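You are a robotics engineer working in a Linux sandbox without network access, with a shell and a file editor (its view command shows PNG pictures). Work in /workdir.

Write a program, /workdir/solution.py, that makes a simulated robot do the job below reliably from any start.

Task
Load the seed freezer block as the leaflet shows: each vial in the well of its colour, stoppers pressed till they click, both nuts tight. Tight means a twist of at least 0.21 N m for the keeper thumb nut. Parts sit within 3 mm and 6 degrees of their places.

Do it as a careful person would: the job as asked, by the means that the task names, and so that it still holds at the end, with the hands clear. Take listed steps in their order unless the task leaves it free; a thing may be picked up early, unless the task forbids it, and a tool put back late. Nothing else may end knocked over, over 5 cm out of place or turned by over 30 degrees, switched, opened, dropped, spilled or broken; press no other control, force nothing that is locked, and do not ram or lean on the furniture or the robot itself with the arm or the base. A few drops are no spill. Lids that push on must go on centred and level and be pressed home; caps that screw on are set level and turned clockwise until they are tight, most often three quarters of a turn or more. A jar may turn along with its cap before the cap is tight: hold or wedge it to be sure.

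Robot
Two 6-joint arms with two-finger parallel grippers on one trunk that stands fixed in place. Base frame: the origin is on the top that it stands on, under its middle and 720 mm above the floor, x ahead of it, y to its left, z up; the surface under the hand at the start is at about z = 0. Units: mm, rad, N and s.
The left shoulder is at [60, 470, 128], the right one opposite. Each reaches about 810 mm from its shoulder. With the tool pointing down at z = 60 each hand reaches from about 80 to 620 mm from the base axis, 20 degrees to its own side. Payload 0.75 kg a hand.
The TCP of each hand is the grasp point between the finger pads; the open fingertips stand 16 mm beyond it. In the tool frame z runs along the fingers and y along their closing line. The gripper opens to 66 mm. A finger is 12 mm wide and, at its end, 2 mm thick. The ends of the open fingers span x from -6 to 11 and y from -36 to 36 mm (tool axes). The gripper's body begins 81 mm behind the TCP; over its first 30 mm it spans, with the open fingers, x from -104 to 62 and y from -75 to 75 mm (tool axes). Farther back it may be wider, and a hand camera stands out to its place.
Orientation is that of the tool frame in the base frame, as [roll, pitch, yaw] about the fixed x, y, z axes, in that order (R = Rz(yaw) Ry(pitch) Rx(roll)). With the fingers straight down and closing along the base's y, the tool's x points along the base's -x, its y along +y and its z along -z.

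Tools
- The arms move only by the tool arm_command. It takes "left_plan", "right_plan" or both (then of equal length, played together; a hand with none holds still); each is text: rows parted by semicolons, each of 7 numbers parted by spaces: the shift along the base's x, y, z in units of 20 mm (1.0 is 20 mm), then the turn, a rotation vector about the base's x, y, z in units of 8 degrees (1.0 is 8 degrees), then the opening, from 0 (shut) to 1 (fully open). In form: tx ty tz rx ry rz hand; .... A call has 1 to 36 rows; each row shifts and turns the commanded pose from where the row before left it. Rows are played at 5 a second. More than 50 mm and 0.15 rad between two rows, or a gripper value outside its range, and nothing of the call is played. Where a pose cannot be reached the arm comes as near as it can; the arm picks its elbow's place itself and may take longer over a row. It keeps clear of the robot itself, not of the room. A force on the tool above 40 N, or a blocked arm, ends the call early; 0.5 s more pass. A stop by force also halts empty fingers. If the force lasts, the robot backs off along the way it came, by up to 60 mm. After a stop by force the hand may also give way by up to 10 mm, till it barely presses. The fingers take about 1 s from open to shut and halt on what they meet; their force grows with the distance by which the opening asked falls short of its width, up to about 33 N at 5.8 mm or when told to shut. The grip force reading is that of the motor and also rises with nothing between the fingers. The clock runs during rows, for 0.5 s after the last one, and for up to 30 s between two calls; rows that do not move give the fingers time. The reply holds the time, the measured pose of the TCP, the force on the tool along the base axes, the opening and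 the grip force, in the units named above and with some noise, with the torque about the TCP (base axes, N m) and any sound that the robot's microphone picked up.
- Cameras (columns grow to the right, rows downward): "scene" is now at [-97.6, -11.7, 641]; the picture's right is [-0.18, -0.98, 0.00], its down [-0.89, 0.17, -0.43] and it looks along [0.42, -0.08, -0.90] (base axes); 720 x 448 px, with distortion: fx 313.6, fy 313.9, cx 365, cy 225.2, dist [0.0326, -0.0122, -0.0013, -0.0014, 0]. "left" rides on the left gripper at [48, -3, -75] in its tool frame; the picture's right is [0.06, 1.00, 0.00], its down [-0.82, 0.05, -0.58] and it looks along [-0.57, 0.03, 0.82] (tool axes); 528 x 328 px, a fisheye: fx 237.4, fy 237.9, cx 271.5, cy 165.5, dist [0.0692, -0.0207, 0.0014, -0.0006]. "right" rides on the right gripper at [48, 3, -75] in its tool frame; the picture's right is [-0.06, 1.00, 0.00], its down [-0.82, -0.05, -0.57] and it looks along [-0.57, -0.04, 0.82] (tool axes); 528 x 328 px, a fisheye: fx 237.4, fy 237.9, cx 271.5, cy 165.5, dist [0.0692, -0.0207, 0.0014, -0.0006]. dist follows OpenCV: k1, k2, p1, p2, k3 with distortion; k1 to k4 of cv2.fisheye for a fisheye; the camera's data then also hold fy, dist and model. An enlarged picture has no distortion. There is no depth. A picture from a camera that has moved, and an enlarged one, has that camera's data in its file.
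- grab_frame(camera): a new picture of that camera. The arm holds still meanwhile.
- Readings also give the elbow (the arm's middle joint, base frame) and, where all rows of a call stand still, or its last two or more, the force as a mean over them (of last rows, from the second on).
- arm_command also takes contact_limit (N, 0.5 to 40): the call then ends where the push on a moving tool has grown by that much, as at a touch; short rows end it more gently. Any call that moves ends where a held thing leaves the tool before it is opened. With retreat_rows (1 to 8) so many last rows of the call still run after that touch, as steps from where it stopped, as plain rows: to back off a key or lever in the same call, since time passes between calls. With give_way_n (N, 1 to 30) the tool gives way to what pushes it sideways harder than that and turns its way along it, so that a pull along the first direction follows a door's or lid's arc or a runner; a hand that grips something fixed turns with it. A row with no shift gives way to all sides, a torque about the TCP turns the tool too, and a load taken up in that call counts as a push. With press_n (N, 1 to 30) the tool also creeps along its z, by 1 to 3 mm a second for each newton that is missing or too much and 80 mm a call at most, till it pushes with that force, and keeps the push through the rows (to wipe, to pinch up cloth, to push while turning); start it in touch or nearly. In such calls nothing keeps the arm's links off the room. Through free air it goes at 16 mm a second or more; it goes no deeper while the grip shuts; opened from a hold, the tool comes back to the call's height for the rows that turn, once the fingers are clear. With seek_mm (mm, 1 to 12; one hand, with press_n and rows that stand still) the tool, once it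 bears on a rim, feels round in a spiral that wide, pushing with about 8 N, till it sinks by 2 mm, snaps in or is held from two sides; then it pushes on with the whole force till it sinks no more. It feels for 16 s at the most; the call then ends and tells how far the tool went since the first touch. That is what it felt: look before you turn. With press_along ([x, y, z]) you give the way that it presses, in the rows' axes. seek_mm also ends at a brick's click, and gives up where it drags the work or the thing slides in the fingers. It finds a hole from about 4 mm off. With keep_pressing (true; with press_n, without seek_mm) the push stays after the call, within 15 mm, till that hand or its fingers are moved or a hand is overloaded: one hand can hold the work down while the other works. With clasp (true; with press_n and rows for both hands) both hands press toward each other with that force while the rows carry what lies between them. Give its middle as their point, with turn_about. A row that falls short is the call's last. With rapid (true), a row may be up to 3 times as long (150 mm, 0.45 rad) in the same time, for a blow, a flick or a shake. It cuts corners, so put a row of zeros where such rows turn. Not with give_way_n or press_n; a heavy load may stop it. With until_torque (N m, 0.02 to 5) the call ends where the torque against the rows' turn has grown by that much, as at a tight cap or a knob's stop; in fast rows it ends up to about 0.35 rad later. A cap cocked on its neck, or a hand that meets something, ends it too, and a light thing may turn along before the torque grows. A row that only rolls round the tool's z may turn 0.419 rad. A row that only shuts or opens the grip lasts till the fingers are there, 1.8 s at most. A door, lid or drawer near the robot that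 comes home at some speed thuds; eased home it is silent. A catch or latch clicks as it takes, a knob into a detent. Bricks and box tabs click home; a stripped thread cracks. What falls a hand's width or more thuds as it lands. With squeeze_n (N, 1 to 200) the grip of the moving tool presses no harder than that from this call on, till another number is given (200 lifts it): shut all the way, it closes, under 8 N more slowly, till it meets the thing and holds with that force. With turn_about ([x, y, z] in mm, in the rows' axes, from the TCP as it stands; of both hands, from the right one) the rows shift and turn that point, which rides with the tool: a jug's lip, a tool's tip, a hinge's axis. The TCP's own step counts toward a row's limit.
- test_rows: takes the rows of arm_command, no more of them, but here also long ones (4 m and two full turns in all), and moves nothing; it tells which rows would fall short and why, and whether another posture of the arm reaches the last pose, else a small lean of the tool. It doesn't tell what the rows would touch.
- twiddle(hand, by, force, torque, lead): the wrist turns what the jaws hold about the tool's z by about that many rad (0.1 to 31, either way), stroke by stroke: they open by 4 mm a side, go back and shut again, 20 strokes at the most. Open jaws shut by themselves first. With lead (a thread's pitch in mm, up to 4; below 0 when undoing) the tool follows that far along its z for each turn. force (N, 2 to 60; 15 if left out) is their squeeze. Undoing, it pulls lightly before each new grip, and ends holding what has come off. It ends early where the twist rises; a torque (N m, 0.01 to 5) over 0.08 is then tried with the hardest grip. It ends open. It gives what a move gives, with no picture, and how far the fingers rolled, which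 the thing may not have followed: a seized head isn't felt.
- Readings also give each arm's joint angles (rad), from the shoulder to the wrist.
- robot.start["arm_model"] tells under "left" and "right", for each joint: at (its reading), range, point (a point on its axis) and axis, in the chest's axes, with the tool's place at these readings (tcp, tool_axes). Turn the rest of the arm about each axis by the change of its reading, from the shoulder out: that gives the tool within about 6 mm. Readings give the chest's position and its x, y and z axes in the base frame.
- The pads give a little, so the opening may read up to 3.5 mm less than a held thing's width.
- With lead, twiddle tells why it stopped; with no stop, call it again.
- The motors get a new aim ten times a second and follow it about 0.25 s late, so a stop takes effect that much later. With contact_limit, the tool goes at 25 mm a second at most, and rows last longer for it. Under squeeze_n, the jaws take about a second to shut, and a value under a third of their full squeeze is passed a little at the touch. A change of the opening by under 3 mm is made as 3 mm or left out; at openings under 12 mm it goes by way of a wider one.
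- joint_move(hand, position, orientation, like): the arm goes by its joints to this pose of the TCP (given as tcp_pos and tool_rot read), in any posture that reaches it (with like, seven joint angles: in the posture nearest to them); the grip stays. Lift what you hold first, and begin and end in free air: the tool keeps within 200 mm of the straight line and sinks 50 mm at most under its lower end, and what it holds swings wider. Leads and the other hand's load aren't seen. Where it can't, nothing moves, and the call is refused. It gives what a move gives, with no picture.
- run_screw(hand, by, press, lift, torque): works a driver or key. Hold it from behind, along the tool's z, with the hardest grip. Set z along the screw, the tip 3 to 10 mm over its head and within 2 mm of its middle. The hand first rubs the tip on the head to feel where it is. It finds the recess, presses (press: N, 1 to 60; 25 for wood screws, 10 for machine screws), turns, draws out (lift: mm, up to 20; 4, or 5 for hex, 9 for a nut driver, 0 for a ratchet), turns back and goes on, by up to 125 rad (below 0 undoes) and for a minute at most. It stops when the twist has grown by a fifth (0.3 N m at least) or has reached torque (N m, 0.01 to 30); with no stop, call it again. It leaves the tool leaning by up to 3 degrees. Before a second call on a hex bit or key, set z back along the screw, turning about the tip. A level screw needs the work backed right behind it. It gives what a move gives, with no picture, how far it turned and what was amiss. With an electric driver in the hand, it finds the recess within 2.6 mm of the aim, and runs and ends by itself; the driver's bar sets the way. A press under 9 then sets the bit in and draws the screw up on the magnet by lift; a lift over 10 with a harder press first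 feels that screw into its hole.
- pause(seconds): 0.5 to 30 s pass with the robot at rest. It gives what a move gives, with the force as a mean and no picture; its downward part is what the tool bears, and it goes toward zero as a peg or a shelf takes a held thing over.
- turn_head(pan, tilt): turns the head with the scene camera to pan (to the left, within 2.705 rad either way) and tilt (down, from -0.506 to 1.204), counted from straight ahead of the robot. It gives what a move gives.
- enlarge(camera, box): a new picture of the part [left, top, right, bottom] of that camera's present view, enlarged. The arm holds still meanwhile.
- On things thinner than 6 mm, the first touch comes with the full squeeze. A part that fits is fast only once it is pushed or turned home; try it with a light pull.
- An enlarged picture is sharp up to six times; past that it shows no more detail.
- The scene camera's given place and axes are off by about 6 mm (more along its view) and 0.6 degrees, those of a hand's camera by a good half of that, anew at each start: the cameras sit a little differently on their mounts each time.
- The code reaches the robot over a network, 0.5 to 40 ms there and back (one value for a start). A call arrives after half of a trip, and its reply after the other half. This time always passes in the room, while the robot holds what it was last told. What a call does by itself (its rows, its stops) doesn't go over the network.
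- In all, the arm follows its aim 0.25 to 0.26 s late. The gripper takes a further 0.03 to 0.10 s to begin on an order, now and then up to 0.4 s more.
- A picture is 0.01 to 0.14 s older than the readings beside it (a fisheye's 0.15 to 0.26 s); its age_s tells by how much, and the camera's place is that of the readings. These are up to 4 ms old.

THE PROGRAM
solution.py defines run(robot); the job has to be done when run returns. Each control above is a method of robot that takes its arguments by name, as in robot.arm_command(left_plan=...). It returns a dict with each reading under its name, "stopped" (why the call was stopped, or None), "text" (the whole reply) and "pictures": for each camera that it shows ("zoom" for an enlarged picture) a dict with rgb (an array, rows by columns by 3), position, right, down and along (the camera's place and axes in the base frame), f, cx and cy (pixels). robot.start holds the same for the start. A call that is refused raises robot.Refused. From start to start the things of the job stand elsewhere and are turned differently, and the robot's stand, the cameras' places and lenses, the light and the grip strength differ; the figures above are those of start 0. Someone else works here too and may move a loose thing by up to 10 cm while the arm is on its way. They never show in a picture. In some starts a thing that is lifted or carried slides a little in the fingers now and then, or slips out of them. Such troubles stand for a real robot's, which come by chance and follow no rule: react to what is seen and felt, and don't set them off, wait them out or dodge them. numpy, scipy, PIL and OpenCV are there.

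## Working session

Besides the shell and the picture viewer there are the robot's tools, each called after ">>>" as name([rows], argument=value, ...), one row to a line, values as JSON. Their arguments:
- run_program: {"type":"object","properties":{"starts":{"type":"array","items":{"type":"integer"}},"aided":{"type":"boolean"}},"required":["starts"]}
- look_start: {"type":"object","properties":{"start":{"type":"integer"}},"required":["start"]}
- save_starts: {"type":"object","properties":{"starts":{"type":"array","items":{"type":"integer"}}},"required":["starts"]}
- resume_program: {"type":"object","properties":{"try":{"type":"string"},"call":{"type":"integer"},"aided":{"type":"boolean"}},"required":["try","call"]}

Start 0 reads:
t: 0.0
left_tcp_pos: [325.5, 140.4, 222.5]
left_tool_rot: [3.133, -0.007, 3.14]
left_wrist_force: [0.2, -0.5, 0.2]
left_torque: [0.0, 0.0, -0.01]
left_grip_width: 66.0
left_grip_force: 0.0
left_joint angles: [0.892, 0.227, 0.0, 1.292, 0.0, 1.634, 0.89]
left_elbow: [139.0, 372.2, 407.1]
right_tcp_pos: [327.4, -134.5, 222.3]
right_tool_rot: [-3.133, -0.007, -3.14]
right_wrist_force: [-0.2, 0.0, -0.2]
right_torque: [0.0, 0.01, 0.0]
right_grip_width: 66.0
right_grip_force: 0.0
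right_joint angles: [0.899, 0.251, 0.0, 1.26, 0.0, 1.644, 0.895]
right_elbow: [142.1, -366.9, 403.9]
chest position: [0.1, -0.1, 128.0]
chest axes: [[1.0, -0.0002, 0.0], [0.0002, 1.0, 0.0], [0.0, 0.0, 1.0]]
head pan, tilt: [-0.185, 1.131]
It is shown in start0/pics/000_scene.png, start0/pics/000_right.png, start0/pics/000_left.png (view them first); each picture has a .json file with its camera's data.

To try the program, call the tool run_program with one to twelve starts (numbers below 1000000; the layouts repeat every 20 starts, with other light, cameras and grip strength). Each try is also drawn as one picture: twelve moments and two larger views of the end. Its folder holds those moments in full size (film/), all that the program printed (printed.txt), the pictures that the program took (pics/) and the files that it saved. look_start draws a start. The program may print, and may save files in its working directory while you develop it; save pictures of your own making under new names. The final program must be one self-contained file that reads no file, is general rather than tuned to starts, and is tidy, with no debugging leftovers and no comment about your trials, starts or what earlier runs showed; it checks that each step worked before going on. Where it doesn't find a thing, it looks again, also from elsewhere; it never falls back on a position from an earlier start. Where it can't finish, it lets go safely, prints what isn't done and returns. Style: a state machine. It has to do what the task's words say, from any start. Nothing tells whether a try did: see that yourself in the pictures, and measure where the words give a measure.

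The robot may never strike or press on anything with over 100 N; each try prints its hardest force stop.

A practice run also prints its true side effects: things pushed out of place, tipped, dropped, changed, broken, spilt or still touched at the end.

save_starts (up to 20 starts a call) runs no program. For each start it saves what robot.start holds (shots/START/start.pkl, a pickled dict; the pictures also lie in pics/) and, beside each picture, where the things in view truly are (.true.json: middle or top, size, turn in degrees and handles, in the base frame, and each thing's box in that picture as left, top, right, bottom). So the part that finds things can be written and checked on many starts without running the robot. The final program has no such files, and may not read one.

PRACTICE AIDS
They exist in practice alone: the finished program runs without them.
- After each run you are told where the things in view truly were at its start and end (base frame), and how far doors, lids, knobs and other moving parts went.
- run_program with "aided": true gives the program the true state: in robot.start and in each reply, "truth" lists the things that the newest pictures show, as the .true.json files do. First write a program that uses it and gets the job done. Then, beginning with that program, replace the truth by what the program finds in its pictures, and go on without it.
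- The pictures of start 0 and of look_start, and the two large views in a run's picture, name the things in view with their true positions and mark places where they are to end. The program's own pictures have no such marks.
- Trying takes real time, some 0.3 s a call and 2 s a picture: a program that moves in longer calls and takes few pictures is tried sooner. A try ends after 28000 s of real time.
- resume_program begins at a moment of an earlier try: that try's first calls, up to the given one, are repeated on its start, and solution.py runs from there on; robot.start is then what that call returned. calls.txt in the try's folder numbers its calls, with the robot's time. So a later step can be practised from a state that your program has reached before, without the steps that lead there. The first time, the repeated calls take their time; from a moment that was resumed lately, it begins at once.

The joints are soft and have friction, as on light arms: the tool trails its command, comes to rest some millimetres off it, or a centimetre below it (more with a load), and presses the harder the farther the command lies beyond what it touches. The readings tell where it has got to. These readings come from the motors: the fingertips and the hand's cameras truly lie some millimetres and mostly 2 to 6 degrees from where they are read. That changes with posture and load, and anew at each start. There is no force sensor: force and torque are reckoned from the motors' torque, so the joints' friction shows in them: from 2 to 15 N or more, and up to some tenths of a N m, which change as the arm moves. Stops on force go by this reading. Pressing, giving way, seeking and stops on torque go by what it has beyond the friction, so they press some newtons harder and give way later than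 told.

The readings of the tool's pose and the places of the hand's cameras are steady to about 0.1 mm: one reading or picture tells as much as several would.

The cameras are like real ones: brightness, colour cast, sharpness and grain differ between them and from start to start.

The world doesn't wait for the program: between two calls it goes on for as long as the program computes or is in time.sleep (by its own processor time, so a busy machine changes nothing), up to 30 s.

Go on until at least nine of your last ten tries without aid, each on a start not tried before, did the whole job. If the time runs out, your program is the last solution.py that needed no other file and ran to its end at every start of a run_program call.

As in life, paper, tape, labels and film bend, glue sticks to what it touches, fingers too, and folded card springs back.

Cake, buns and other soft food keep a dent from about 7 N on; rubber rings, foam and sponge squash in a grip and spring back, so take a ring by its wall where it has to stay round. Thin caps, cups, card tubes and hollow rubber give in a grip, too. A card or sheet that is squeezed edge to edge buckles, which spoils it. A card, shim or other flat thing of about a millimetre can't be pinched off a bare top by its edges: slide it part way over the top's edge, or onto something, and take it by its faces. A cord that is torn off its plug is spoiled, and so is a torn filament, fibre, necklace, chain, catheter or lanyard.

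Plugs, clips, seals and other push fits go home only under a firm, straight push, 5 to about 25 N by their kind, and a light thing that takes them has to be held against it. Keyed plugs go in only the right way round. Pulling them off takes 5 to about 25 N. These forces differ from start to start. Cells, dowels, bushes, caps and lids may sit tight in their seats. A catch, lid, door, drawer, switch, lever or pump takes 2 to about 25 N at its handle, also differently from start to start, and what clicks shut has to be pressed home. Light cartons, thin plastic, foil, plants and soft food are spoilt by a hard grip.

```bash
cd /workdir; ls -laR . | head -50; cat start0/pics/*.json; nproc; python3 -c "import cv2, scipy, numpy; print(cv2.__version__, scipy.__version__, numpy.__version__)"
```

```text
.:
total 16
drwxr-xr-x  4 agent agent 4096 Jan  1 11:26 .
drwxr-xr-x 22 root  root  4096 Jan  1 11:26 ..
drwxr-xr-x  2 agent agent 4096 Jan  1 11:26 pics
drwxr-xr-x  3 agent agent 4096 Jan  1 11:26 start0

./pics:
total 8
drwxr-xr-x 2 agent agent 4096 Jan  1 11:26 .
drwxr-xr-x 4 agent agent 4096 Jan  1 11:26 ..

./start0:
total 12
drwxr-xr-x 3 agent agent 4096 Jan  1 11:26 .
drwxr-xr-x 4 agent agent 4096 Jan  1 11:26 ..
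drwxr-xr-x 2 agent agent 4096 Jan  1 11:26 pics

./start0/pics:
total 892
drwxr-xr-x 2 agent agent   4096 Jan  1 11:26 .
drwxr-xr-x 3 agent agent   4096 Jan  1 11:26 ..
-rw-r--r-- 1 agent agent    269 Jan  1  1970 000_left.json
-rw-r--r-- 1 agent agent 219868 Jan  1  1970 000_left.png
-rw-r--r-- 1 agent agent    274 Jan  1  1970 000_right.json
-rw-r--r-- 1 agent agent 263883 Jan  1  1970 000_right.png
-rw-r--r-- 1 agent agent    276 Jan  1  1970 000_scene.json
-rw-r--r-- 1 agent agent 405285 Jan  1  1970 000_scene.png
{"position": [278.5, 135.9, 297.5], "right": [-0.0578, 0.9983, 0.0099], "down": [0.8205, 0.0418, 0.5702], "along": [0.5688, 0.041, -0.8214], "f": 237.4, "cx": 271.5, "cy": 165.5, "fy": 237.9, "dist": [0.0692, -0.0207, 0.0014, -0.0006], "model": "fisheye", "age_s": 0.2}{"position": [279.1, -130.2, 297.8], "right": [0.058, 0.9983, -0.0083], "down": [0.8211, -0.0431, 0.5692], "along": [0.5679, -0.0398, -0.8221], "f": 237.4, "cx": 271.5, "cy": 165.5, "fy": 237.9, "dist": [0.0692, -0.0207, 0.0014, -0.0006], "model": "fisheye", "age_s": 0.153}{"position": [-97.6, -11.7, 641.0], "right": [-0.1849, -0.9828, 0.0], "down": [-0.8891, 0.1673, -0.4261], "along": [0.4188, -0.0788, -0.9047], "f": 313.6, "cx": 365.0, "cy": 225.2, "fy": 313.9, "dist": [0.0326, -0.0122, -0.0013, -0.0014, 0], "model": "radial", "age_s": 0.108}2
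4.12.0 1.16.1 2.3.5
```

View /workdir/start0/pics/000_scene.png

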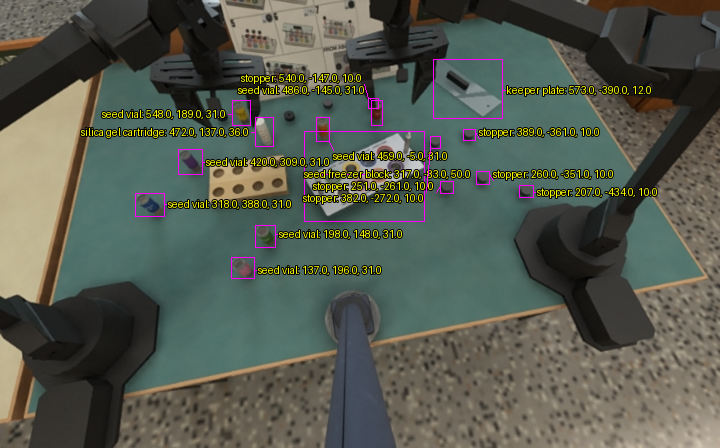

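View /workdir/start0/pics/000_right.png

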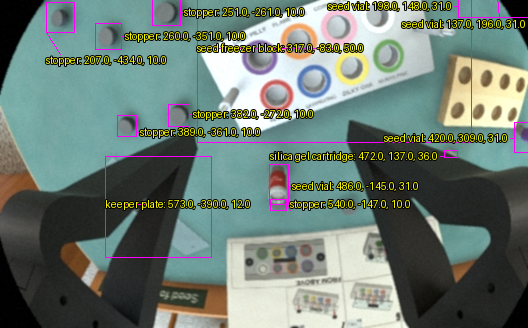

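View /workdir/start0/pics/000_left.png

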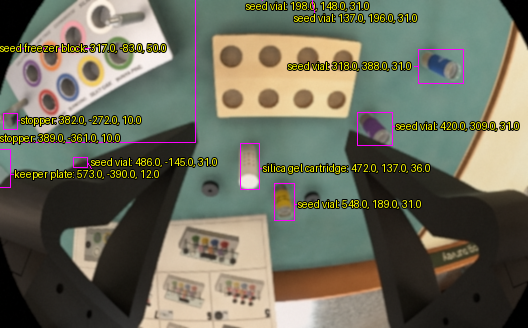

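>>> save_starts(starts=[0,1,2,3,4,5,6,7,8,9,10,11,12,13,14,15,16,17,18,19])

```text
shots/0: start.pkl, pics/000_scene.true.json, pics/000_right.true.json, pics/000_left.true.json
shots/1: start.pkl, pics/000_scene.true.json, pics/000_right.true.json, pics/000_left.true.json
shots/2: start.pkl, pics/000_scene.true.json, pics/000_right.true.json, pics/000_left.true.json
shots/3: start.pkl, pics/000_scene.true.json, pics/000_right.true.json, pics/000_left.true.json
shots/4: start.pkl, pics/000_scene.true.json, pics/000_right.true.json, pics/000_left.true.json
shots/5: start.pkl, pics/000_scene.true.json, pics/000_right.true.json, pics/000_left.true.json
shots/6: start.pkl, pics/000_scene.true.json, pics/000_right.true.json, pics/000_left.true.json
shots/7: start.pkl, pics/000_scene.true.json, pics/000_right.true.json, pics/000_left.true.json
shots/8: start.pkl, pics/000_scene.true.json, pics/000_right.true.json, pics/000_left.true.json
shots/9: start.pkl, pics/000_scene.true.json, pics/000_right.true.json, pics/000_left.true.json
shots/10: start.pkl, pics/000_scene.true.json, pics/000_right.true.json, pics/000_left.true.json
shots/11: start.pkl, pics/000_scene.true.json, pics/000_right.true.json, pics/000_left.true.json
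shots/12: start.pkl, pics/000_scene.true.json, pics/000_right.true.json, pics/000_left.true.json
shots/13: start.pkl, pics/000_scene.true.json, pics/000_right.true.json, pics/000_left.true.json
shots/14: start.pkl, pics/000_scene.true.json, pics/000_right.true.json, pics/000_left.true.json
shots/15: start.pkl, pics/000_scene.true.json, pics/000_right.true.json, pics/000_left.true.json
shots/16: start.pkl, pics/000_scene.true.json, pics/000_right.true.json, pics/000_left.true.json
shots/17: start.pkl, pics/000_scene.true.json, pics/000_right.true.json, pics/000_left.true.json
shots/18: start.pkl, pics/000_scene.true.json, pics/000_right.true.json, pics/000_left.true.json
shots/19: start.pkl, pics/000_scene.true.json, pics/000_right.true.json, pics/000_left.true.json
```

>>> look_start(start=1)

```text
t: 0.0
left_tcp_pos: [345.7, 78.8, 219.8]
left_tool_rot: [3.131, -0.007, 3.14]
left_wrist_force: [0.2, -0.3, 1.1]
left_torque: [-0.01, 0.02, 0.0]
left_grip_width: 66.0
left_grip_force: 0.0
left_joint angles: [0.941, 0.482, 0.0, 0.909, 0.0, 1.763, 0.937]
left_elbow: [172.8, 315.2, 366.1]
right_tcp_pos: [324.8, -141.4, 221.3]
right_tool_rot: [-3.133, -0.007, -3.14]
right_wrist_force: [0.1, -0.5, 0.6]
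right_torque: [0.02, -0.04, -0.01]
right_grip_width: 66.0
right_grip_force: 0.0
right_joint angles: [0.892, 0.225, 0.0, 1.3, 0.0, 1.63, 0.89]
right_elbow: [138.0, -373.0, 406.9]
chest position: [0.3, 0.1, 127.8]
chest axes: [[1.0, -0.0002, 0.0], [0.0002, 1.0, 0.0], [0.0, 0.0, 1.0]]
head pan, tilt: [0.058, 1.093]
pictures: runs/002_start1/pics/000_scene.png, runs/002_start1/pics/000_right.png, runs/002_start1/pics/000_left.png
```

```bash
cd /workdir; cat shots/0/pics/000_scene.true.json; echo; python3 -c "
import pickle
d=pickle.load(open('shots/0/start.pkl','rb'))
for k,v in d.items():
    if k!='pictures': print(k, repr(v))
for k,v in d['pictures'].items():
    print(k,{a:(b if a!='rgb' else b.shape) for a,b in v.items()})
"; ls shots/0/pics
```

```text
{"time_s": 0.0, "things": [{"name": "seed freezer block", "centre": [317.0, -83.0, 50.0], "size": [254.0, 116.0, 99.0], "yaw": 109.0, "tilt": 0, "foot_top_z": [0.0, 100.0], "box": [304, 131, 424, 221]}, {"name": "seed vial", "centre": [486.0, -145.0, 31.0], "size": [24.0, 24.0, 62.0], "yaw": -50.0, "tilt": 0, "foot_top_z": [0.0, 62.0], "box": [371, 100, 382, 125]}, {"name": "seed vial", "centre": [318.0, 388.0, 31.0], "size": [24.0, 24.0, 62.0], "yaw": -95.0, "tilt": 0, "foot_top_z": [0.0, 62.0], "box": [135, 193, 164, 216]}, {"name": "seed vial", "centre": [548.0, 189.0, 31.0], "size": [24.0, 24.0, 62.0], "yaw": -68.0, "tilt": 0, "foot_top_z": [0.0, 62.0], "box": [232, 100, 250, 125]}, {"name": "seed vial", "centre": [198.0, 148.0, 31.0], "size": [24.0, 24.0, 62.0], "yaw": -114.0, "tilt": 0, "foot_top_z": [0.0, 62.0], "box": [255, 225, 275, 247]}, {"name": "seed vial", "centre": [420.0, 309.0, 31.0], "size": [24.0, 24.0, 62.0], "yaw": 73.0, "tilt": 0, "foot_top_z": [0.0, 62.0], "box": [178, 149, 202, 174]}, {"name":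 "seed vial", "centre": [459.0, -5.0, 31.0], "size": [24.0, 24.0, 62.0], "yaw": -104.0, "tilt": 0, "foot_top_z": [0.0, 62.0], "box": [316, 117, 329, 141]}, {"name": "seed vial", "centre": [137.0, 196.0, 31.0], "size": [24.0, 24.0, 62.0], "yaw": 137.0, "tilt": 0, "foot_top_z": [0.0, 62.0], "box": [231, 257, 254, 278]}, {"name": "silica gel cartridge", "centre": [472.0, 137.0, 36.0], "size": [24.0, 24.0, 72.0], "yaw": 101.0, "tilt": 0, "foot_top_z": [0.0, 73.0], "box": [255, 117, 273, 146]}, {"name": "keeper plate", "centre": [573.0, -390.0, 12.0], "size": [254.0, 78.0, 23.0], "yaw": -150.0, "tilt": 0, "foot_top_z": [0.0, 23.0], "box": [433, 59, 502, 118]}, {"name": "stopper", "centre": [207.0, -434.0, 10.0], "size": [26.0, 26.0, 19.0], "yaw": 174.0, "tilt": 0, "foot_top_z": [0.0, 19.0], "box": [519, 185, 533, 197]}, {"name": "stopper", "centre": [540.0, -147.0, 10.0], "size": [26.0, 26.0, 19.0], "yaw": -80.0, "tilt": 0, "foot_top_z": [0.0, 19.0], "box": [368, 98, 378, 108]}, {"name": "stopper", "centre": [251.0, -261.0, 10.0], "size": [26.0, 26.0, 19.0], "yaw": 67.0, "tilt": 0, "foot_top_z": [0.0, 19.0], "box": [440, 181, 453, 193]}, {"name": "stopper", "centre": [260.0, -351.0, 10.0], "size": [26.0, 26.0, 19.0], "yaw": -11.0, "tilt": 0, "foot_top_z": [0.0, 19.0], "box": [476, 171, 489, 184]}, {"name": "stopper", "centre": [389.0, -361.0, 10.0], "size": [26.0, 26.0, 19.0], "yaw": -118.0, "tilt": 0, "foot_top_z": [0.0, 19.0], "box": [463, 129, 475, 140]}, {"name": "stopper", "centre": [382.0, -272.0, 10.0], "size": [26.0, 26.0, 19.0], "yaw": 165.0, "tilt": 0, "foot_top_z": [0.0, 19.0], "box": [430, 136, 440, 148]}]}
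stopped None
text 't: 0.0\nleft_tcp_pos: [325.5, 140.4, 222.5]\nleft_tool_rot: [3.133, -0.007, 3.14]\nleft_wrist_force: [0.2, -0.5, 0.2]\nleft_torque: [0.0, 0.0, -0.01]\nleft_grip_width: 66.0\nleft_grip_force: 0.0\nleft_joint angles: [0.892, 0.227, 0.0, 1.292, 0.0, 1.634, 0.89]\nleft_elbow: [139.0, 372.2, 407.1]\nright_tcp_pos: [327.4, -134.5, 222.3]\nright_tool_rot: [-3.133, -0.007, -3.14]\nright_wrist_force: [-0.2, 0.0, -0.2]\nright_torque: [0.0, 0.01, 0.0]\nright_grip_width: 66.0\nright_grip_force: 0.0\nright_joint angles: [0.899, 0.251, 0.0, 1.26, 0.0, 1.644, 0.895]\nright_elbow: [142.1, -366.9, 403.9]\nchest position: [0.1, -0.1, 128.0]\nchest axes: [[1.0, -0.0002, 0.0], [0.0002, 1.0, 0.0], [0.0, 0.0, 1.0]]\nhead pan, tilt: [-0.185, 1.131]'
t 0.0
left_tcp_pos [325.5, 140.4, 222.5]
left_tool_rot [3.133, -0.007, 3.14]
left_wrist_force [0.2, -0.5, 0.2]
left_torque [0.0, 0.0, -0.01]
left_grip_width 66.0
left_grip_force 0.0
left_joint angles [0.892, 0.227, 0.0, 1.292, 0.0, 1.634, 0.89]
left_elbow [139.0, 372.2, 407.1]
right_tcp_pos [327.4, -134.5, 222.3]
right_tool_rot [-3.133, -0.007, -3.14]
right_wrist_force [-0.2, 0.0, -0.2]
right_torque [0.0, 0.01, 0.0]
right_grip_width 66.0
right_grip_force 0.0
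right_joint angles [0.899, 0.251, 0.0, 1.26, 0.0, 1.644, 0.895]
right_elbow [142.1, -366.9, 403.9]
chest position [0.1, -0.1, 128.0]
chest axes [[1.0, -0.0002, 0.0], [0.0002, 1.0, 0.0], [0.0, 0.0, 1.0]]
head pan, tilt [-0.185, 1.131]
arm_model {'left': {'at': [0.89239, 0.22724, 0.0, 1.29224, 0.00052, 1.6331, 0.88994], 'range': [[-3.05433, 3.05433], [-1.81514, 1.22173], [0.0, 0.0], [0.03491, 3.10669], [-3.05433, 3.05433], [-1.8326, 2.19911], [-3.05433, 3.05433]], 'point': [[60.0, 470.0, -48.0], [60.0, 470.0, 0.0], [60.0, 470.0, 0.0], [138.8, 372.2, 278.9], [264.1, 216.7, 289.2], [326.8, 138.9, 294.3], [326.1, 139.8, 189.6]], 'axis': [[0.0, 0.0, -1.0], [0.7786, 0.6275, 0.0], [0.0, 0.0, 0.0], [0.7786, 0.6275, 0.0], [-0.6267, 0.7776, -0.0514], [0.7786, 0.6275, -0.0005], [0.0072, -0.0082, 0.9999]], 'slides': [False, False, False, False, False, False, False], 'tcp': [325.5, 140.6, 94.6], 'tool_axes': [[-1.0, 0.0017, 0.0065], [0.0018, 1.0, 0.0082], [-0.0064, 0.0082, -0.9999]]}, 'right': {'at': [0.89797, 0.25045, 0.0, 1.2596, 0.00052, 1.64375, 0.89553], 'range': [[-3.05433, 3.05433], [-1.81514, 1.22173], [0.0, 0.0], [0.03491, 3.10669], [-3.05433, 3.05433], [-1.8326, 2.19911], [-3.05433, 3.05433]], 'point': [[60.0, -470.0, -48.0], [60.0, -470.0, 0.0], [60.0, -470.0, 0.0], [142.3, -366.7, 275.9], [266.7, -210.6, 288.0], [328.9, -132.5, 294.1], [328.1, -133.5, 189.4]], 'axis': [[0.0, 0.0, 1.0], [-0.7821, 0.6232, 0.0], [0.0, 0.0, 0.0], [-0.7821, 0.6232, 0.0], [0.622, 0.7806, 0.0606], [-0.7821, 0.6232, 0.0004], [-0.008, -0.0094, -0.9999]], 'slides': [False, False, False, False, False, False, False], 'tcp': [327.4, -134.4, 94.4], 'tool_axes': [[-1.0, -0.0016, 0.0073], [-0.0017, 1.0, -0.0094], [-0.0072, -0.0094, -0.9999]]}}
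scene {'position': array([-97.6, -11.7, 641. ]), 'right': array([-0.1849, -0.9828,  0.    ]), 'down': array([-0.8891,  0.1673, -0.4261]), 'along': array([ 0.4188, -0.0788, -0.9047]), 'f': 313.6, 'cx': 365.0, 'cy': 225.2, 'fy': 313.9, 'dist': array([ 0.0326, -0.0122, -0.0013, -0.0014,  0.    ]), 'model': 'radial', 'age_s': 0.108, 'rgb': (448, 720, 3)}
right {'position': array([ 279.1, -130.2,  297.8]), 'right': array([ 0.058 ,  0.9983, -0.0083]), 'down': array([ 0.8211, -0.0431,  0.5692]), 'along': array([ 0.5679, -0.0398, -0.8221]), 'f': 237.4, 'cx': 271.5, 'cy': 165.5, 'fy': 237.9, 'dist': array([ 0.0692, -0.0207,  0.0014, -0.0006]), 'model': 'fisheye', 'age_s': 0.153, 'rgb': (328, 528, 3)}
left {'position': array([278.5, 135.9, 297.5]), 'right': array([-0.0578,  0.9983,  0.0099]), 'down': array([0.8205, 0.0418, 0.5702]), 'along': array([ 0.5688,  0.041 , -0.8214]), 'f': 237.4, 'cx': 271.5, 'cy': 165.5, 'fy': 237.9, 'dist': array([ 0.0692, -0.0207,  0.0014, -0.0006]), 'model': 'fisheye', 'age_s': 0.2, 'rgb': (328, 528, 3)}
000_left.json
000_left.png
000_left.true.json
000_right.json
000_right.png
000_right.true.json
000_scene.json
000_scene.png
000_scene.true.json
```

View /workdir/runs/002_start1/pics/000_scene.png

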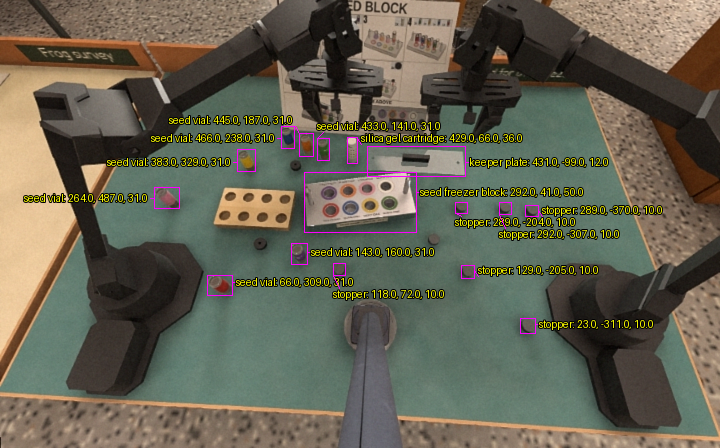

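```bash
cd /workdir; mkdir -p tmp; python3 -c "
import pickle, numpy as np, cv2
for part in range(4):
    ims=[]
    for s in range(part*6,min(20,part*6+6)):
        d=pickle.load(open(f'shots/{s}/start.pkl','rb'))
        im=d['pictures']['scene']['rgb'][:,:,::-1].copy()
        cv2.putText(im,str(s),(5,25),0,1,(0,255,255),2)
        ims.append(im)
    while len(ims)<6: ims.append(np.zeros_like(ims[0]))
    cv2.imwrite(f'tmp/m{part}.png',np.vstack([np.hstack(ims[i:i+2]) for i in (0,2,4)]))
"
python3 -c "
import json
for s in range(20):
    t=json.load(open(f'/workdir/shots/{s}/pics/000_scene.true.json'))['things']
    print(s)
    from collections import defaultdict
    d=defaultdict(list)
    for x in t: d[x['name']].append((x['centre'][:2],x['yaw']) if x['name'] in('seed freezer block','keeper plate') else tuple(int(v) for v in x['centre'][:2]))
    for k,v in d.items(): print('   ',k,[x['size'] for x in t if x['name']==k][0],v)
"
```

```text
0
    seed freezer block [254.0, 116.0, 99.0] [([317.0, -83.0], 109.0)]
    seed vial [24.0, 24.0, 62.0] [(486, -145), (318, 388), (548, 189), (198, 148), (420, 309), (459, -5), (137, 196)]
    silica gel cartridge [24.0, 24.0, 72.0] [(472, 137)]
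    keeper plate [254.0, 78.0, 23.0] [([573.0, -390.0], -150.0)]
    stopper [26.0, 26.0, 19.0] [(207, -434), (540, -147), (251, -261), (260, -351), (389, -361), (382, -272)]
1
    seed freezer block [254.0, 116.0, 99.0] [([292.0, 41.0], -79.0)]
    seed vial [24.0, 24.0, 62.0] [(66, 309), (466, 238), (383, 329), (433, 141), (143, 160), (445, 187), (264, 487)]
    silica gel cartridge [24.0, 24.0, 72.0] [(429, 66)]
    keeper plate [254.0, 78.0, 23.0] [([431.0, -99.0], 89.0)]
    stopper [26.0, 26.0, 19.0] [(118, 72), (289, -370), (23, -311), (289, -204), (292, -307), (129, -205)]
2
    seed freezer block [254.0, 116.0, 99.0] [([379.0, 124.0], 174.0)]
    seed vial [24.0, 24.0, 62.0] [(202, 287), (379, 1), (583, 108), (517, 451), (469, 243), (629, 314), (557, 293)]
    silica gel cartridge [24.0, 24.0, 72.0] [(556, 397)]
    keeper plate [254.0, 78.0, 23.0] [([485.0, -216.0], 74.0)]
    stopper [26.0, 26.0, 19.0] [(462, -29), (225, 13), (143, 66), (368, -138), (235, -102), (309, -155)]
3
    seed freezer block [254.0, 116.0, 99.0] [([352.0, -22.0], -90.0)]
    seed vial [24.0, 24.0, 62.0] [(467, 6), (215, 108), (452, 54), (480, 313), (533, 92), (342, 412), (463, 103)]
    silica gel cartridge [24.0, 24.0, 72.0] [(401, 142)]
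    keeper plate [254.0, 78.0, 23.0] [([453.0, -438.0], -153.0)]
    stopper [26.0, 26.0, 19.0] [(97, -317), (154, -210), (476, -104), (325, -311), (203, -328), (250, -131)]
4
    seed freezer block [254.0, 116.0, 99.0] [([375.0, 76.0], 172.0)]
    seed vial [24.0, 24.0, 62.0] [(276, 424), (157, 88), (167, 245), (559, 123), (568, 223), (209, 82), (489, 253)]
    silica gel cartridge [24.0, 24.0, 72.0] [(573, 282)]
    keeper plate [254.0, 78.0, 23.0] [([559.0, -351.0], 163.0)]
    stopper [26.0, 26.0, 19.0] [(311, -285), (230, -134), (223, -77), (329, -192), (551, -86), (455, -95)]
5
    seed freezer block [254.0, 116.0, 99.0] [([381.0, -54.0], -92.0)]
    seed vial [24.0, 24.0, 62.0] [(515, 339), (448, 225), (281, -65), (247, 19), (564, 128), (568, -10), (167, 261)]
    silica gel cartridge [24.0, 24.0, 72.0] [(518, 39)]
    keeper plate [254.0, 78.0, 23.0] [([500.0, -442.0], -109.0)]
    stopper [26.0, 26.0, 19.0] [(225, -33), (326, -224), (79, -125), (502, -8), (245, -203), (340, -271)]
6
    seed freezer block [254.0, 116.0, 99.0] [([383.0, -37.0], -90.0)]
    seed vial [24.0, 24.0, 62.0] [(262, 387), (212, 256), (475, 199), (285, -70), (486, 44), (551, -66), (509, 309)]
    silica gel cartridge [24.0, 24.0, 72.0] [(546, 29)]
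    keeper plate [254.0, 78.0, 23.0] [([433.0, -448.0], 113.0)]
    stopper [26.0, 26.0, 19.0] [(201, 81), (514, -249), (370, -262), (548, -157), (551, -18), (497, -17)]
7
    seed freezer block [254.0, 116.0, 99.0] [([430.0, -28.0], -62.0)]
    seed vial [24.0, 24.0, 62.0] [(180, 300), (451, 238), (272, 374), (270, 151), (154, 57), (258, 36), (274, -70)]
    silica gel cartridge [24.0, 24.0, 72.0] [(178, 239)]
    keeper plate [254.0, 78.0, 23.0] [([584.0, -383.0], 31.0)]
    stopper [26.0, 26.0, 19.0] [(161, -155), (255, -241), (279, -121), (211, -109), (234, -290), (355, -310)]
8
    seed freezer block [254.0, 116.0, 99.0] [([189.0, -10.0], 114.0)]
    seed vial [24.0, 24.0, 62.0] [(554, 127), (343, 48), (533, 56), (348, 96), (462, 370), (464, 310), (520, 222)]
    silica gel cartridge [24.0, 24.0, 72.0] [(398, 346)]
    keeper plate [254.0, 78.0, 23.0] [([526.0, -153.0], 98.0)]
    stopper [26.0, 26.0, 19.0] [(392, -103), (233, -264), (428, -429), (380, -284), (514, -365), (137, -209)]
9
    seed freezer block [254.0, 116.0, 99.0] [([370.0, 89.0], -81.0)]
    seed vial [24.0, 24.0, 62.0] [(274, 285), (128, 275), (509, 492), (580, 357), (162, 105), (519, 80), (350, 513)]
    silica gel cartridge [24.0, 24.0, 72.0] [(442, 404)]
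    keeper plate [254.0, 78.0, 23.0] [([489.0, -256.0], -47.0)]
    stopper [26.0, 26.0, 19.0] [(518, -16), (193, -163), (307, -92), (253, 34), (242, 156), (538, -79)]
10
    seed freezer block [254.0, 116.0, 99.0] [([407.0, -38.0], 92.0)]
    seed vial [24.0, 24.0, 62.0] [(91, 269), (57, 147), (402, 135), (201, -96), (414, 273), (139, 63), (107, 12)]
    silica gel cartridge [24.0, 24.0, 72.0] [(127, 114)]
    keeper plate [254.0, 78.0, 23.0] [([437.0, -450.0], 97.0)]
    stopper [26.0, 26.0, 19.0] [(43, -346), (283, -171), (126, -196), (28, -123), (333, -356), (171, -189)]
11
    seed freezer block [254.0, 116.0, 99.0] [([390.0, -29.0], -92.0)]
    seed vial [24.0, 24.0, 62.0] [(422, 156), (398, 379), (255, 32), (170, 305), (504, 34), (398, 325), (288, 156)]
    silica gel cartridge [24.0, 24.0, 72.0] [(494, 83)]
    keeper plate [254.0, 78.0, 23.0] [([603.0, -437.0], 161.0)]
    stopper [26.0, 26.0, 19.0] [(352, -440), (260, -402), (255, -346), (516, -198), (521, -135), (232, -163)]
12
    seed freezer block [254.0, 116.0, 99.0] [([378.0, -23.0], -96.0)]
    seed vial [24.0, 24.0, 62.0] [(459, 322), (463, 167), (478, -124), (169, 92), (253, -127), (457, 224), (253, 141)]
    silica gel cartridge [24.0, 24.0, 72.0] [(384, 412)]
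    keeper plate [254.0, 78.0, 23.0] [([521.0, -302.0], -92.0)]
    stopper [26.0, 26.0, 19.0] [(216, -376), (429, -223), (146, -27), (302, -301), (508, -78), (185, -131)]
13
    seed freezer block [254.0, 116.0, 99.0] [([312.0, 41.0], -86.0)]
    seed vial [24.0, 24.0, 62.0] [(419, 248), (419, 97), (320, 422), (272, 468), (215, -205), (501, 14), (80, 58)]
    silica gel cartridge [24.0, 24.0, 72.0] [(505, 317)]
    keeper plate [254.0, 78.0, 23.0] [([453.0, -334.0], 21.0)]
    stopper [26.0, 26.0, 19.0] [(294, -159), (196, 101), (362, -127), (145, 79), (462, -143), (478, -68)]
14
    seed freezer block [254.0, 116.0, 99.0] [([344.0, 10.0], -13.0)]
    seed vial [24.0, 24.0, 62.0] [(263, 152), (113, 125), (143, 351), (464, 304), (176, 140), (330, 136), (411, 382)]
    silica gel cartridge [24.0, 24.0, 72.0] [(434, 132)]
    keeper plate [254.0, 78.0, 23.0] [([505.0, -231.0], 82.0)]
    stopper [26.0, 26.0, 19.0] [(135, -163), (272, -223), (367, -257), (333, -156), (159, -287), (245, -318)]
15
    seed freezer block [254.0, 116.0, 99.0] [([375.0, -22.0], 0.0)]
    seed vial [24.0, 24.0, 62.0] [(424, 324), (388, 142), (477, 113), (472, 328), (480, 68), (309, 433), (156, 40)]
    silica gel cartridge [24.0, 24.0, 72.0] [(371, 81)]
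    keeper plate [254.0, 78.0, 23.0] [([496.0, -288.0], 5.0)]
    stopper [26.0, 26.0, 19.0] [(123, -63), (118, -113), (337, -180), (305, -370), (337, 129), (463, -181)]
16
    seed freezer block [254.0, 116.0, 99.0] [([164.0, 9.0], -91.0)]
    seed vial [24.0, 24.0, 62.0] [(342, -103), (469, 279), (445, 343), (437, 171), (391, 167), (460, 122), (393, 261)]
    silica gel cartridge [24.0, 24.0, 72.0] [(437, 410)]
    keeper plate [254.0, 78.0, 23.0] [([455.0, -320.0], -90.0)]
    stopper [26.0, 26.0, 19.0] [(190, -359), (296, -228), (303, -273), (353, -234), (243, -363), (297, -402)]
17
    seed freezer block [254.0, 116.0, 99.0] [([263.0, 54.0], -94.0)]
    seed vial [24.0, 24.0, 62.0] [(284, 313), (468, 224), (109, 303), (188, 333), (461, 361), (440, -66), (403, 81)]
    silica gel cartridge [24.0, 24.0, 72.0] [(406, 134)]
    keeper plate [254.0, 78.0, 23.0] [([477.0, -346.0], 92.0)]
    stopper [26.0, 26.0, 19.0] [(112, 49), (306, -229), (317, -141), (488, 125), (98, -20), (452, -16)]
18
    seed freezer block [254.0, 116.0, 99.0] [([150.0, -29.0], -84.0)]
    seed vial [24.0, 24.0, 62.0] [(336, 179), (138, 315), (488, 413), (387, 410), (454, 21), (535, 245), (275, -18)]
    silica gel cartridge [24.0, 24.0, 72.0] [(352, 61)]
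    keeper plate [254.0, 78.0, 23.0] [([446.0, -206.0], 101.0)]
    stopper [26.0, 26.0, 19.0] [(287, -94), (100, -239), (66, -305), (329, -18), (258, -339), (379, -40)]
19
    seed freezer block [254.0, 116.0, 99.0] [([330.0, 130.0], -90.0)]
    seed vial [24.0, 24.0, 62.0] [(545, 91), (211, 257), (539, 258), (516, 141), (240, -1), (153, 83), (418, 349)]
    silica gel cartridge [24.0, 24.0, 72.0] [(430, 419)]
    keeper plate [254.0, 78.0, 23.0] [([497.0, -151.0], -84.0)]
    stopper [26.0, 26.0, 19.0] [(426, 168), (263, -118), (184, -94), (114, -226), (132, 137), (163, -15)]
```

View /workdir/tmp/m0.png

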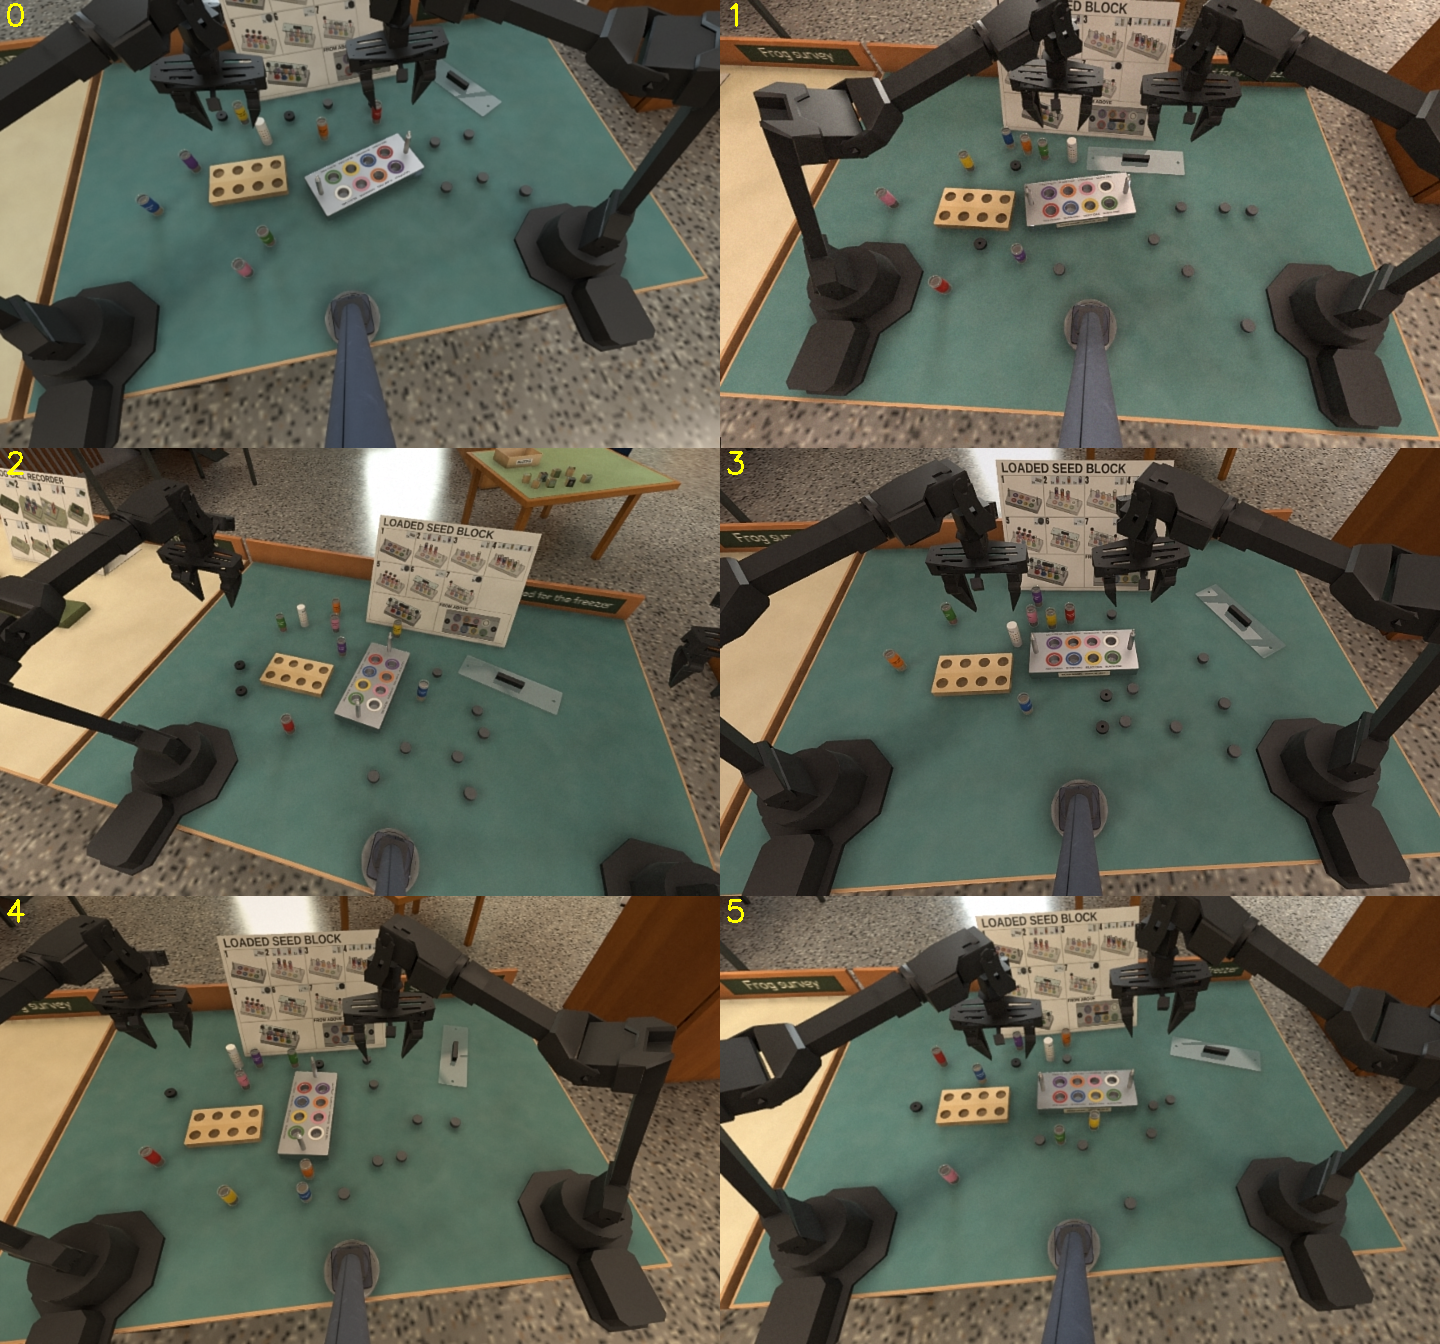

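```bash
cd /workdir; cat > solution.py <<'EOF'
import numpy as np, cv2, pickle
def run(robot):
    boxes={'leaf':[360,60,550,205],'l1':[372,75,462,125],'l2':[455,80,545,135],'l3':[365,115,455,165],'l4':[440,120,530,200],'l5':[365,140,445,195],
     'block':[320,175,430,290],'plate':[450,195,570,275],'vials':[260,140,360,215],'nuts':[215,200,295,260],'stop':[425,245,505,325]}
    for k,b in boxes.items():
        r=robot.enlarge(camera='scene',box=b)
        p=r['pictures']['zoom']
        print(k,{a:(v if a!='rgb' else v.shape) for a,v in p.items()}, r['t'] if 't' in r else None)
        cv2.imwrite(k+'.png',p['rgb'][:,:,::-1])
    print(r['text'])
    print(robot.start.get('truth'))
EOF
```

```text
(no output)
```

>>> run_program(starts=[2], aided=true)

```text
start 2: the program ran to its end; ended at 1 s after 11 calls; force stops 0; side effects: none; picture: runs/003_start2/film.png
truly, at the start (base frame, mm): seed freezer block middle [379.0, 124.0, 50.0], turned 174.0 degrees; seed vial middle [202.0, 287.0, 31.0], turned 97.0 degrees; seed vial middle [379.0, 1.0, 31.0], turned -102.0 degrees; seed vial middle [583.0, 108.0, 31.0], turned -102.0 degrees; seed vial middle [517.0, 451.0, 31.0], turned -82.0 degrees; seed vial middle [469.0, 243.0, 31.0], turned -81.0 degrees; seed vial middle [629.0, 314.0, 31.0], turned -49.0 degrees; seed vial middle [557.0, 293.0, 31.0], turned -78.0 degrees; silica gel cartridge middle [556.0, 397.0, 36.0], turned 8.0 degrees; keeper plate middle [485.0, -216.0, 12.0], turned 74.0 degrees; stopper middle [462.0, -29.0, 10.0], turned -164.0 degrees; stopper middle [225.0, 13.0, 10.0], turned -127.0 degrees; stopper middle [143.0, 66.0, 10.0], turned -156.0 degrees; stopper middle [368.0, -138.0, 10.0], turned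 166.0 degrees; stopper middle [235.0, -102.0, 10.0], turned 72.0 degrees; stopper middle [309.0, -155.0, 10.0], turned 146.0 degrees
truly, at the end (base frame, mm): seed freezer block middle [379.0, 124.0, 50.0], turned 174.0 degrees; seed vial middle [202.0, 287.0, 31.0], turned 97.0 degrees; seed vial middle [379.0, 1.0, 31.0], turned -102.0 degrees; seed vial middle [583.0, 108.0, 31.0], turned -102.0 degrees; seed vial middle [517.0, 451.0, 31.0], turned -82.0 degrees; seed vial middle [469.0, 243.0, 31.0], turned -81.0 degrees; seed vial middle [629.0, 314.0, 31.0], turned -49.0 degrees; seed vial middle [557.0, 293.0, 31.0], turned -78.0 degrees; silica gel cartridge middle [556.0, 397.0, 36.0], turned 8.0 degrees; keeper plate middle [485.0, -216.0, 12.0], turned 74.0 degrees; stopper middle [462.0, -29.0, 10.0], turned -164.0 degrees; stopper middle [225.0, 13.0, 10.0], turned -127.0 degrees; stopper middle [143.0, 66.0, 10.0], turned -156.0 degrees; stopper middle [368.0, -138.0, 10.0], turned 166.0 degrees; stopper middle [235.0, -102.0, 10.0], turned 72.0 degrees; stopper middle [309.0, -155.0, 10.0], turned 146.0 degrees
0, 3)} None
stop {'position': array([-83.2,  21.3, 658.1]), 'right': array([ 0.2666, -0.9638,  0.    ]), 'down': array([-0.7496, -0.2074, -0.6286]), 'along': array([ 0.6058,  0.1676, -0.7777]), 'f': 1722.7, 'cx': -202.8, 'cy': -112.0, 'age_s': 0.128, 'rgb': (450, 720, 3)} None
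5.65 times; it has an f, cx and cy of its own
[{'name': 'seed freezer block', 'centre': [379.0, 124.0, 50.0], 'size': [254.0, 116.0, 99.0], 'yaw': 174.0, 'tilt': 0, 'foot_top_z': [0.0, 100.0]}, {'name': 'seed vial', 'centre': [202.0, 287.0, 31.0], 'size': [24.0, 24.0, 62.0], 'yaw': 97.0, 'tilt': 0, 'foot_top_z': [0.0, 62.0]}, {'name': 'seed vial', 'centre': [379.0, 1.0, 31.0], 'size': [24.0, 24.0, 62.0], 'yaw': -102.0, 'tilt': 0, 'foot_top_z': [0.0, 62.0]}, {'name': 'seed vial', 'centre': [583.0, 108.0, 31.0], 'size': [24.0, 24.0, 62.0], 'yaw': -102.0, 'tilt': 0, 'foot_top_z': [0.0, 62.0]}, {'name': 'seed vial', 'centre': [517.0, 451.0, 31.0], 'size': [24.0, 24.0, 62.0], 'yaw': -82.0, 'tilt': 0, 'foot_top_z': [0.0, 62.0]}, {'name': 'seed vial', 'centre': [469.0, 243.0, 31.0], 'size': [24.0, 24.0, 62.0], 'yaw': -81.0, 'tilt': 0, 'foot_top_z': [0.0, 62.0]}, {'name': 'seed vial', 'centre': [629.0, 314.0, 31.0], 'size': [24.0, 24.0, 62.0], 'yaw': -49.0, 'tilt': 0, 'foot_top_z': [0.0, 62.0]}, {'name': 'seed vial', 'centre': [557.0, 293.0, 31.0], 'size': [24.0, 24.0, 62.0], 'yaw': -78.0, 'tilt': 0, 'foot_top_z': [0.0, 62.0]}, {'name': 'silica gel cartridge', 'centre': [556.0, 397.0, 36.0], 'size': [24.0, 24.0, 72.0], 'yaw': 8.0, 'tilt': 0, 'foot_top_z': [0.0, 73.0]}, {'name': 'keeper plate', 'centre': [485.0, -216.0, 12.0], 'size': [254.0, 78.0, 23.0], 'yaw': 74.0, 'tilt': 0, 'foot_top_z': [0.0, 23.0]}, {'name': 'stopper', 'centre': [462.0, -29.0, 10.0], 'size': [26.0, 26.0, 19.0], 'yaw': -164.0, 'tilt': 0, 'foot_top_z': [0.0, 19.0]}, {'name': 'stopper', 'centre': [225.0, 13.0, 10.0], 'size': [26.0, 26.0, 19.0], 'yaw': -127.0, 'tilt': 0, 'foot_top_z': [0.0, 19.0]}, {'name': 'stopper', 'centre': [143.0, 66.0, 10.0], 'size': [26.0, 26.0, 19.0], 'yaw': -156.0, 'tilt': 0, 'foot_top_z':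 [0.0, 19.0]}, {'name': 'stopper', 'centre': [368.0, -138.0, 10.0], 'size': [26.0, 26.0, 19.0], 'yaw': 166.0, 'tilt': 0, 'foot_top_z': [0.0, 19.0]}, {'name': 'stopper', 'centre': [235.0, -102.0, 10.0], 'size': [26.0, 26.0, 19.0], 'yaw': 72.0, 'tilt': 0, 'foot_top_z': [0.0, 19.0]}, {'name': 'stopper', 'centre': [309.0, -155.0, 10.0], 'size': [26.0, 26.0, 19.0], 'yaw': 146.0, 'tilt': 0, 'foot_top_z': [0.0, 19.0]}]
```

```bash
cd /workdir; ls -R runs/003_start2; cat runs/003_start2/calls.txt
```

```text
runs/003_start2:
block.png
calls.txt
film
film.png
l1.png
l2.png
l3.png
l4.png
l5.png
leaf.png
nuts.png
pics
plate.png
printed.txt
solution.py
stop.png
vials.png

runs/003_start2/film:
00_0s.png
01_0s.png
02_0s.png
03_0s.png
04_0s.png
05_0s.png
06_1s.png
07_1s.png
08_1s.png
09_1s.png
10_1s.png
11_1s.png

runs/003_start2/pics:
000_left.json
000_left.png
000_right.json
000_right.png
000_scene.json
000_scene.png
001_zoom.json
001_zoom.png
002_zoom.json
002_zoom.png
003_zoom.json
003_zoom.png
004_zoom.json
004_zoom.png
005_zoom.json
005_zoom.png
006_zoom.json
006_zoom.png
007_zoom.json
007_zoom.png
008_zoom.json
008_zoom.png
009_zoom.json
009_zoom.png
010_zoom.json
010_zoom.png
011_zoom.json
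011_zoom.png
1 0.0 s enlarge
2 0.1 s enlarge
3 0.1 s enlarge
4 0.2 s enlarge
5 0.2 s enlarge
6 0.3 s enlarge
7 0.3 s enlarge
8 0.4 s enlarge
9 0.4 s enlarge
10 0.5 s enlarge
11 0.5 s enlarge
```

View /workdir/runs/003_start2/leaf.png

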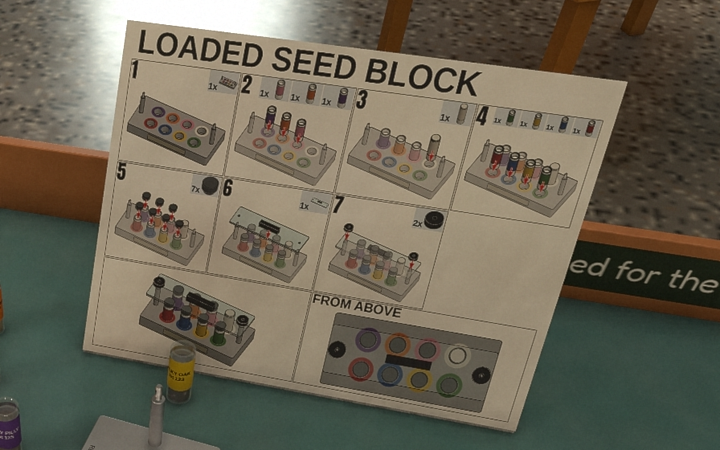

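View /workdir/runs/003_start2/film.png

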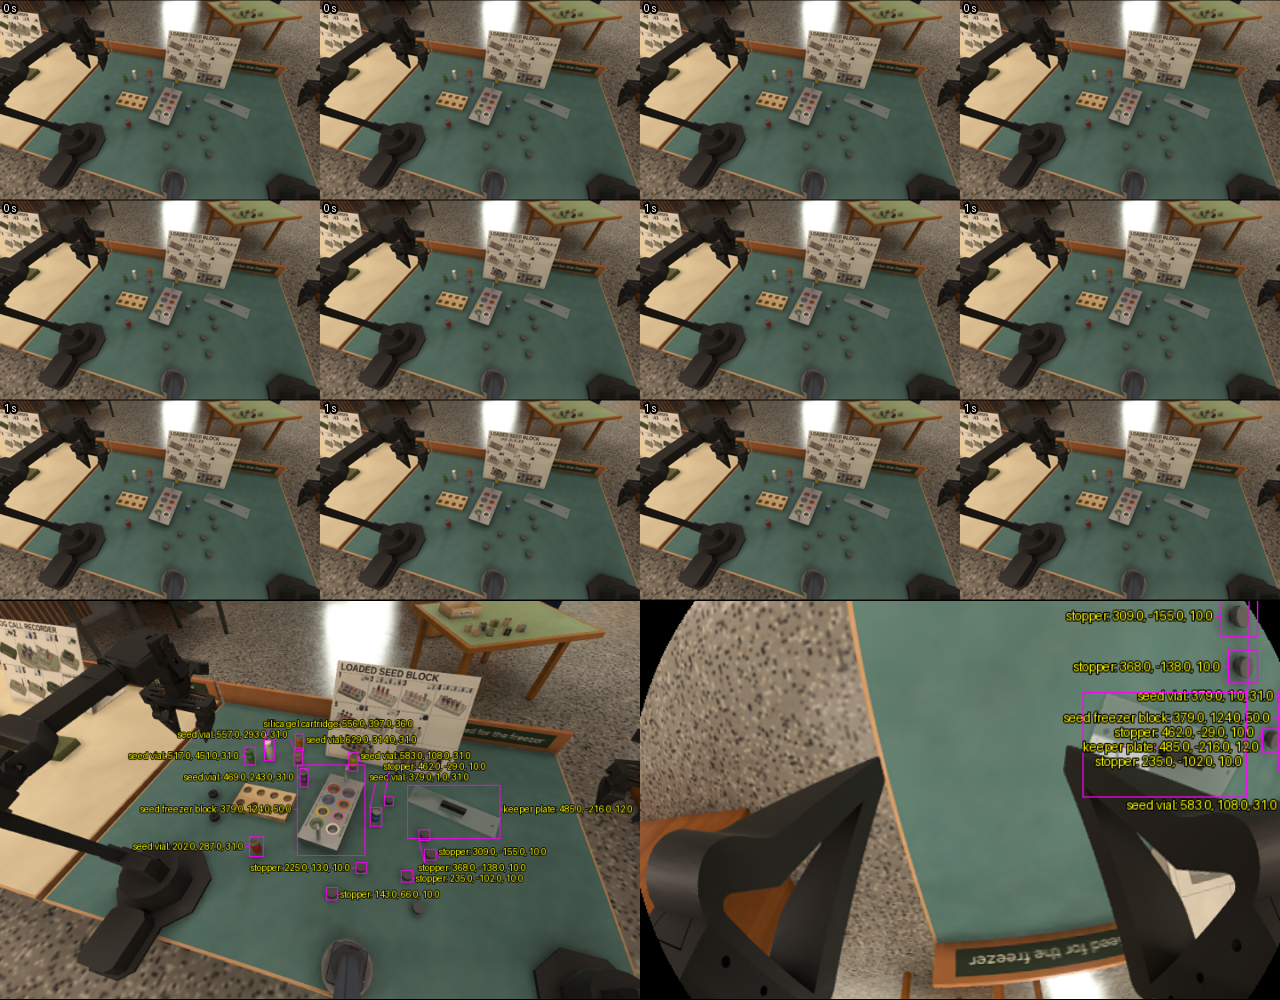

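```bash
cd /workdir/runs/003_start2; python3 -c "
import cv2,numpy as np
r=lambda n:cv2.imread(n+'.png')
cv2.imwrite('/workdir/tmp/a.png',np.vstack([np.hstack([r('l1'),r('l2')]),np.hstack([r('l3'),r('l4')]),np.hstack([r('l5'),r('block')])]))
cv2.imwrite('/workdir/tmp/b.png',np.vstack([np.hstack([r('plate'),r('vials')]),np.hstack([r('nuts'),r('stop')])]))
"
```

```text
(no output)
```

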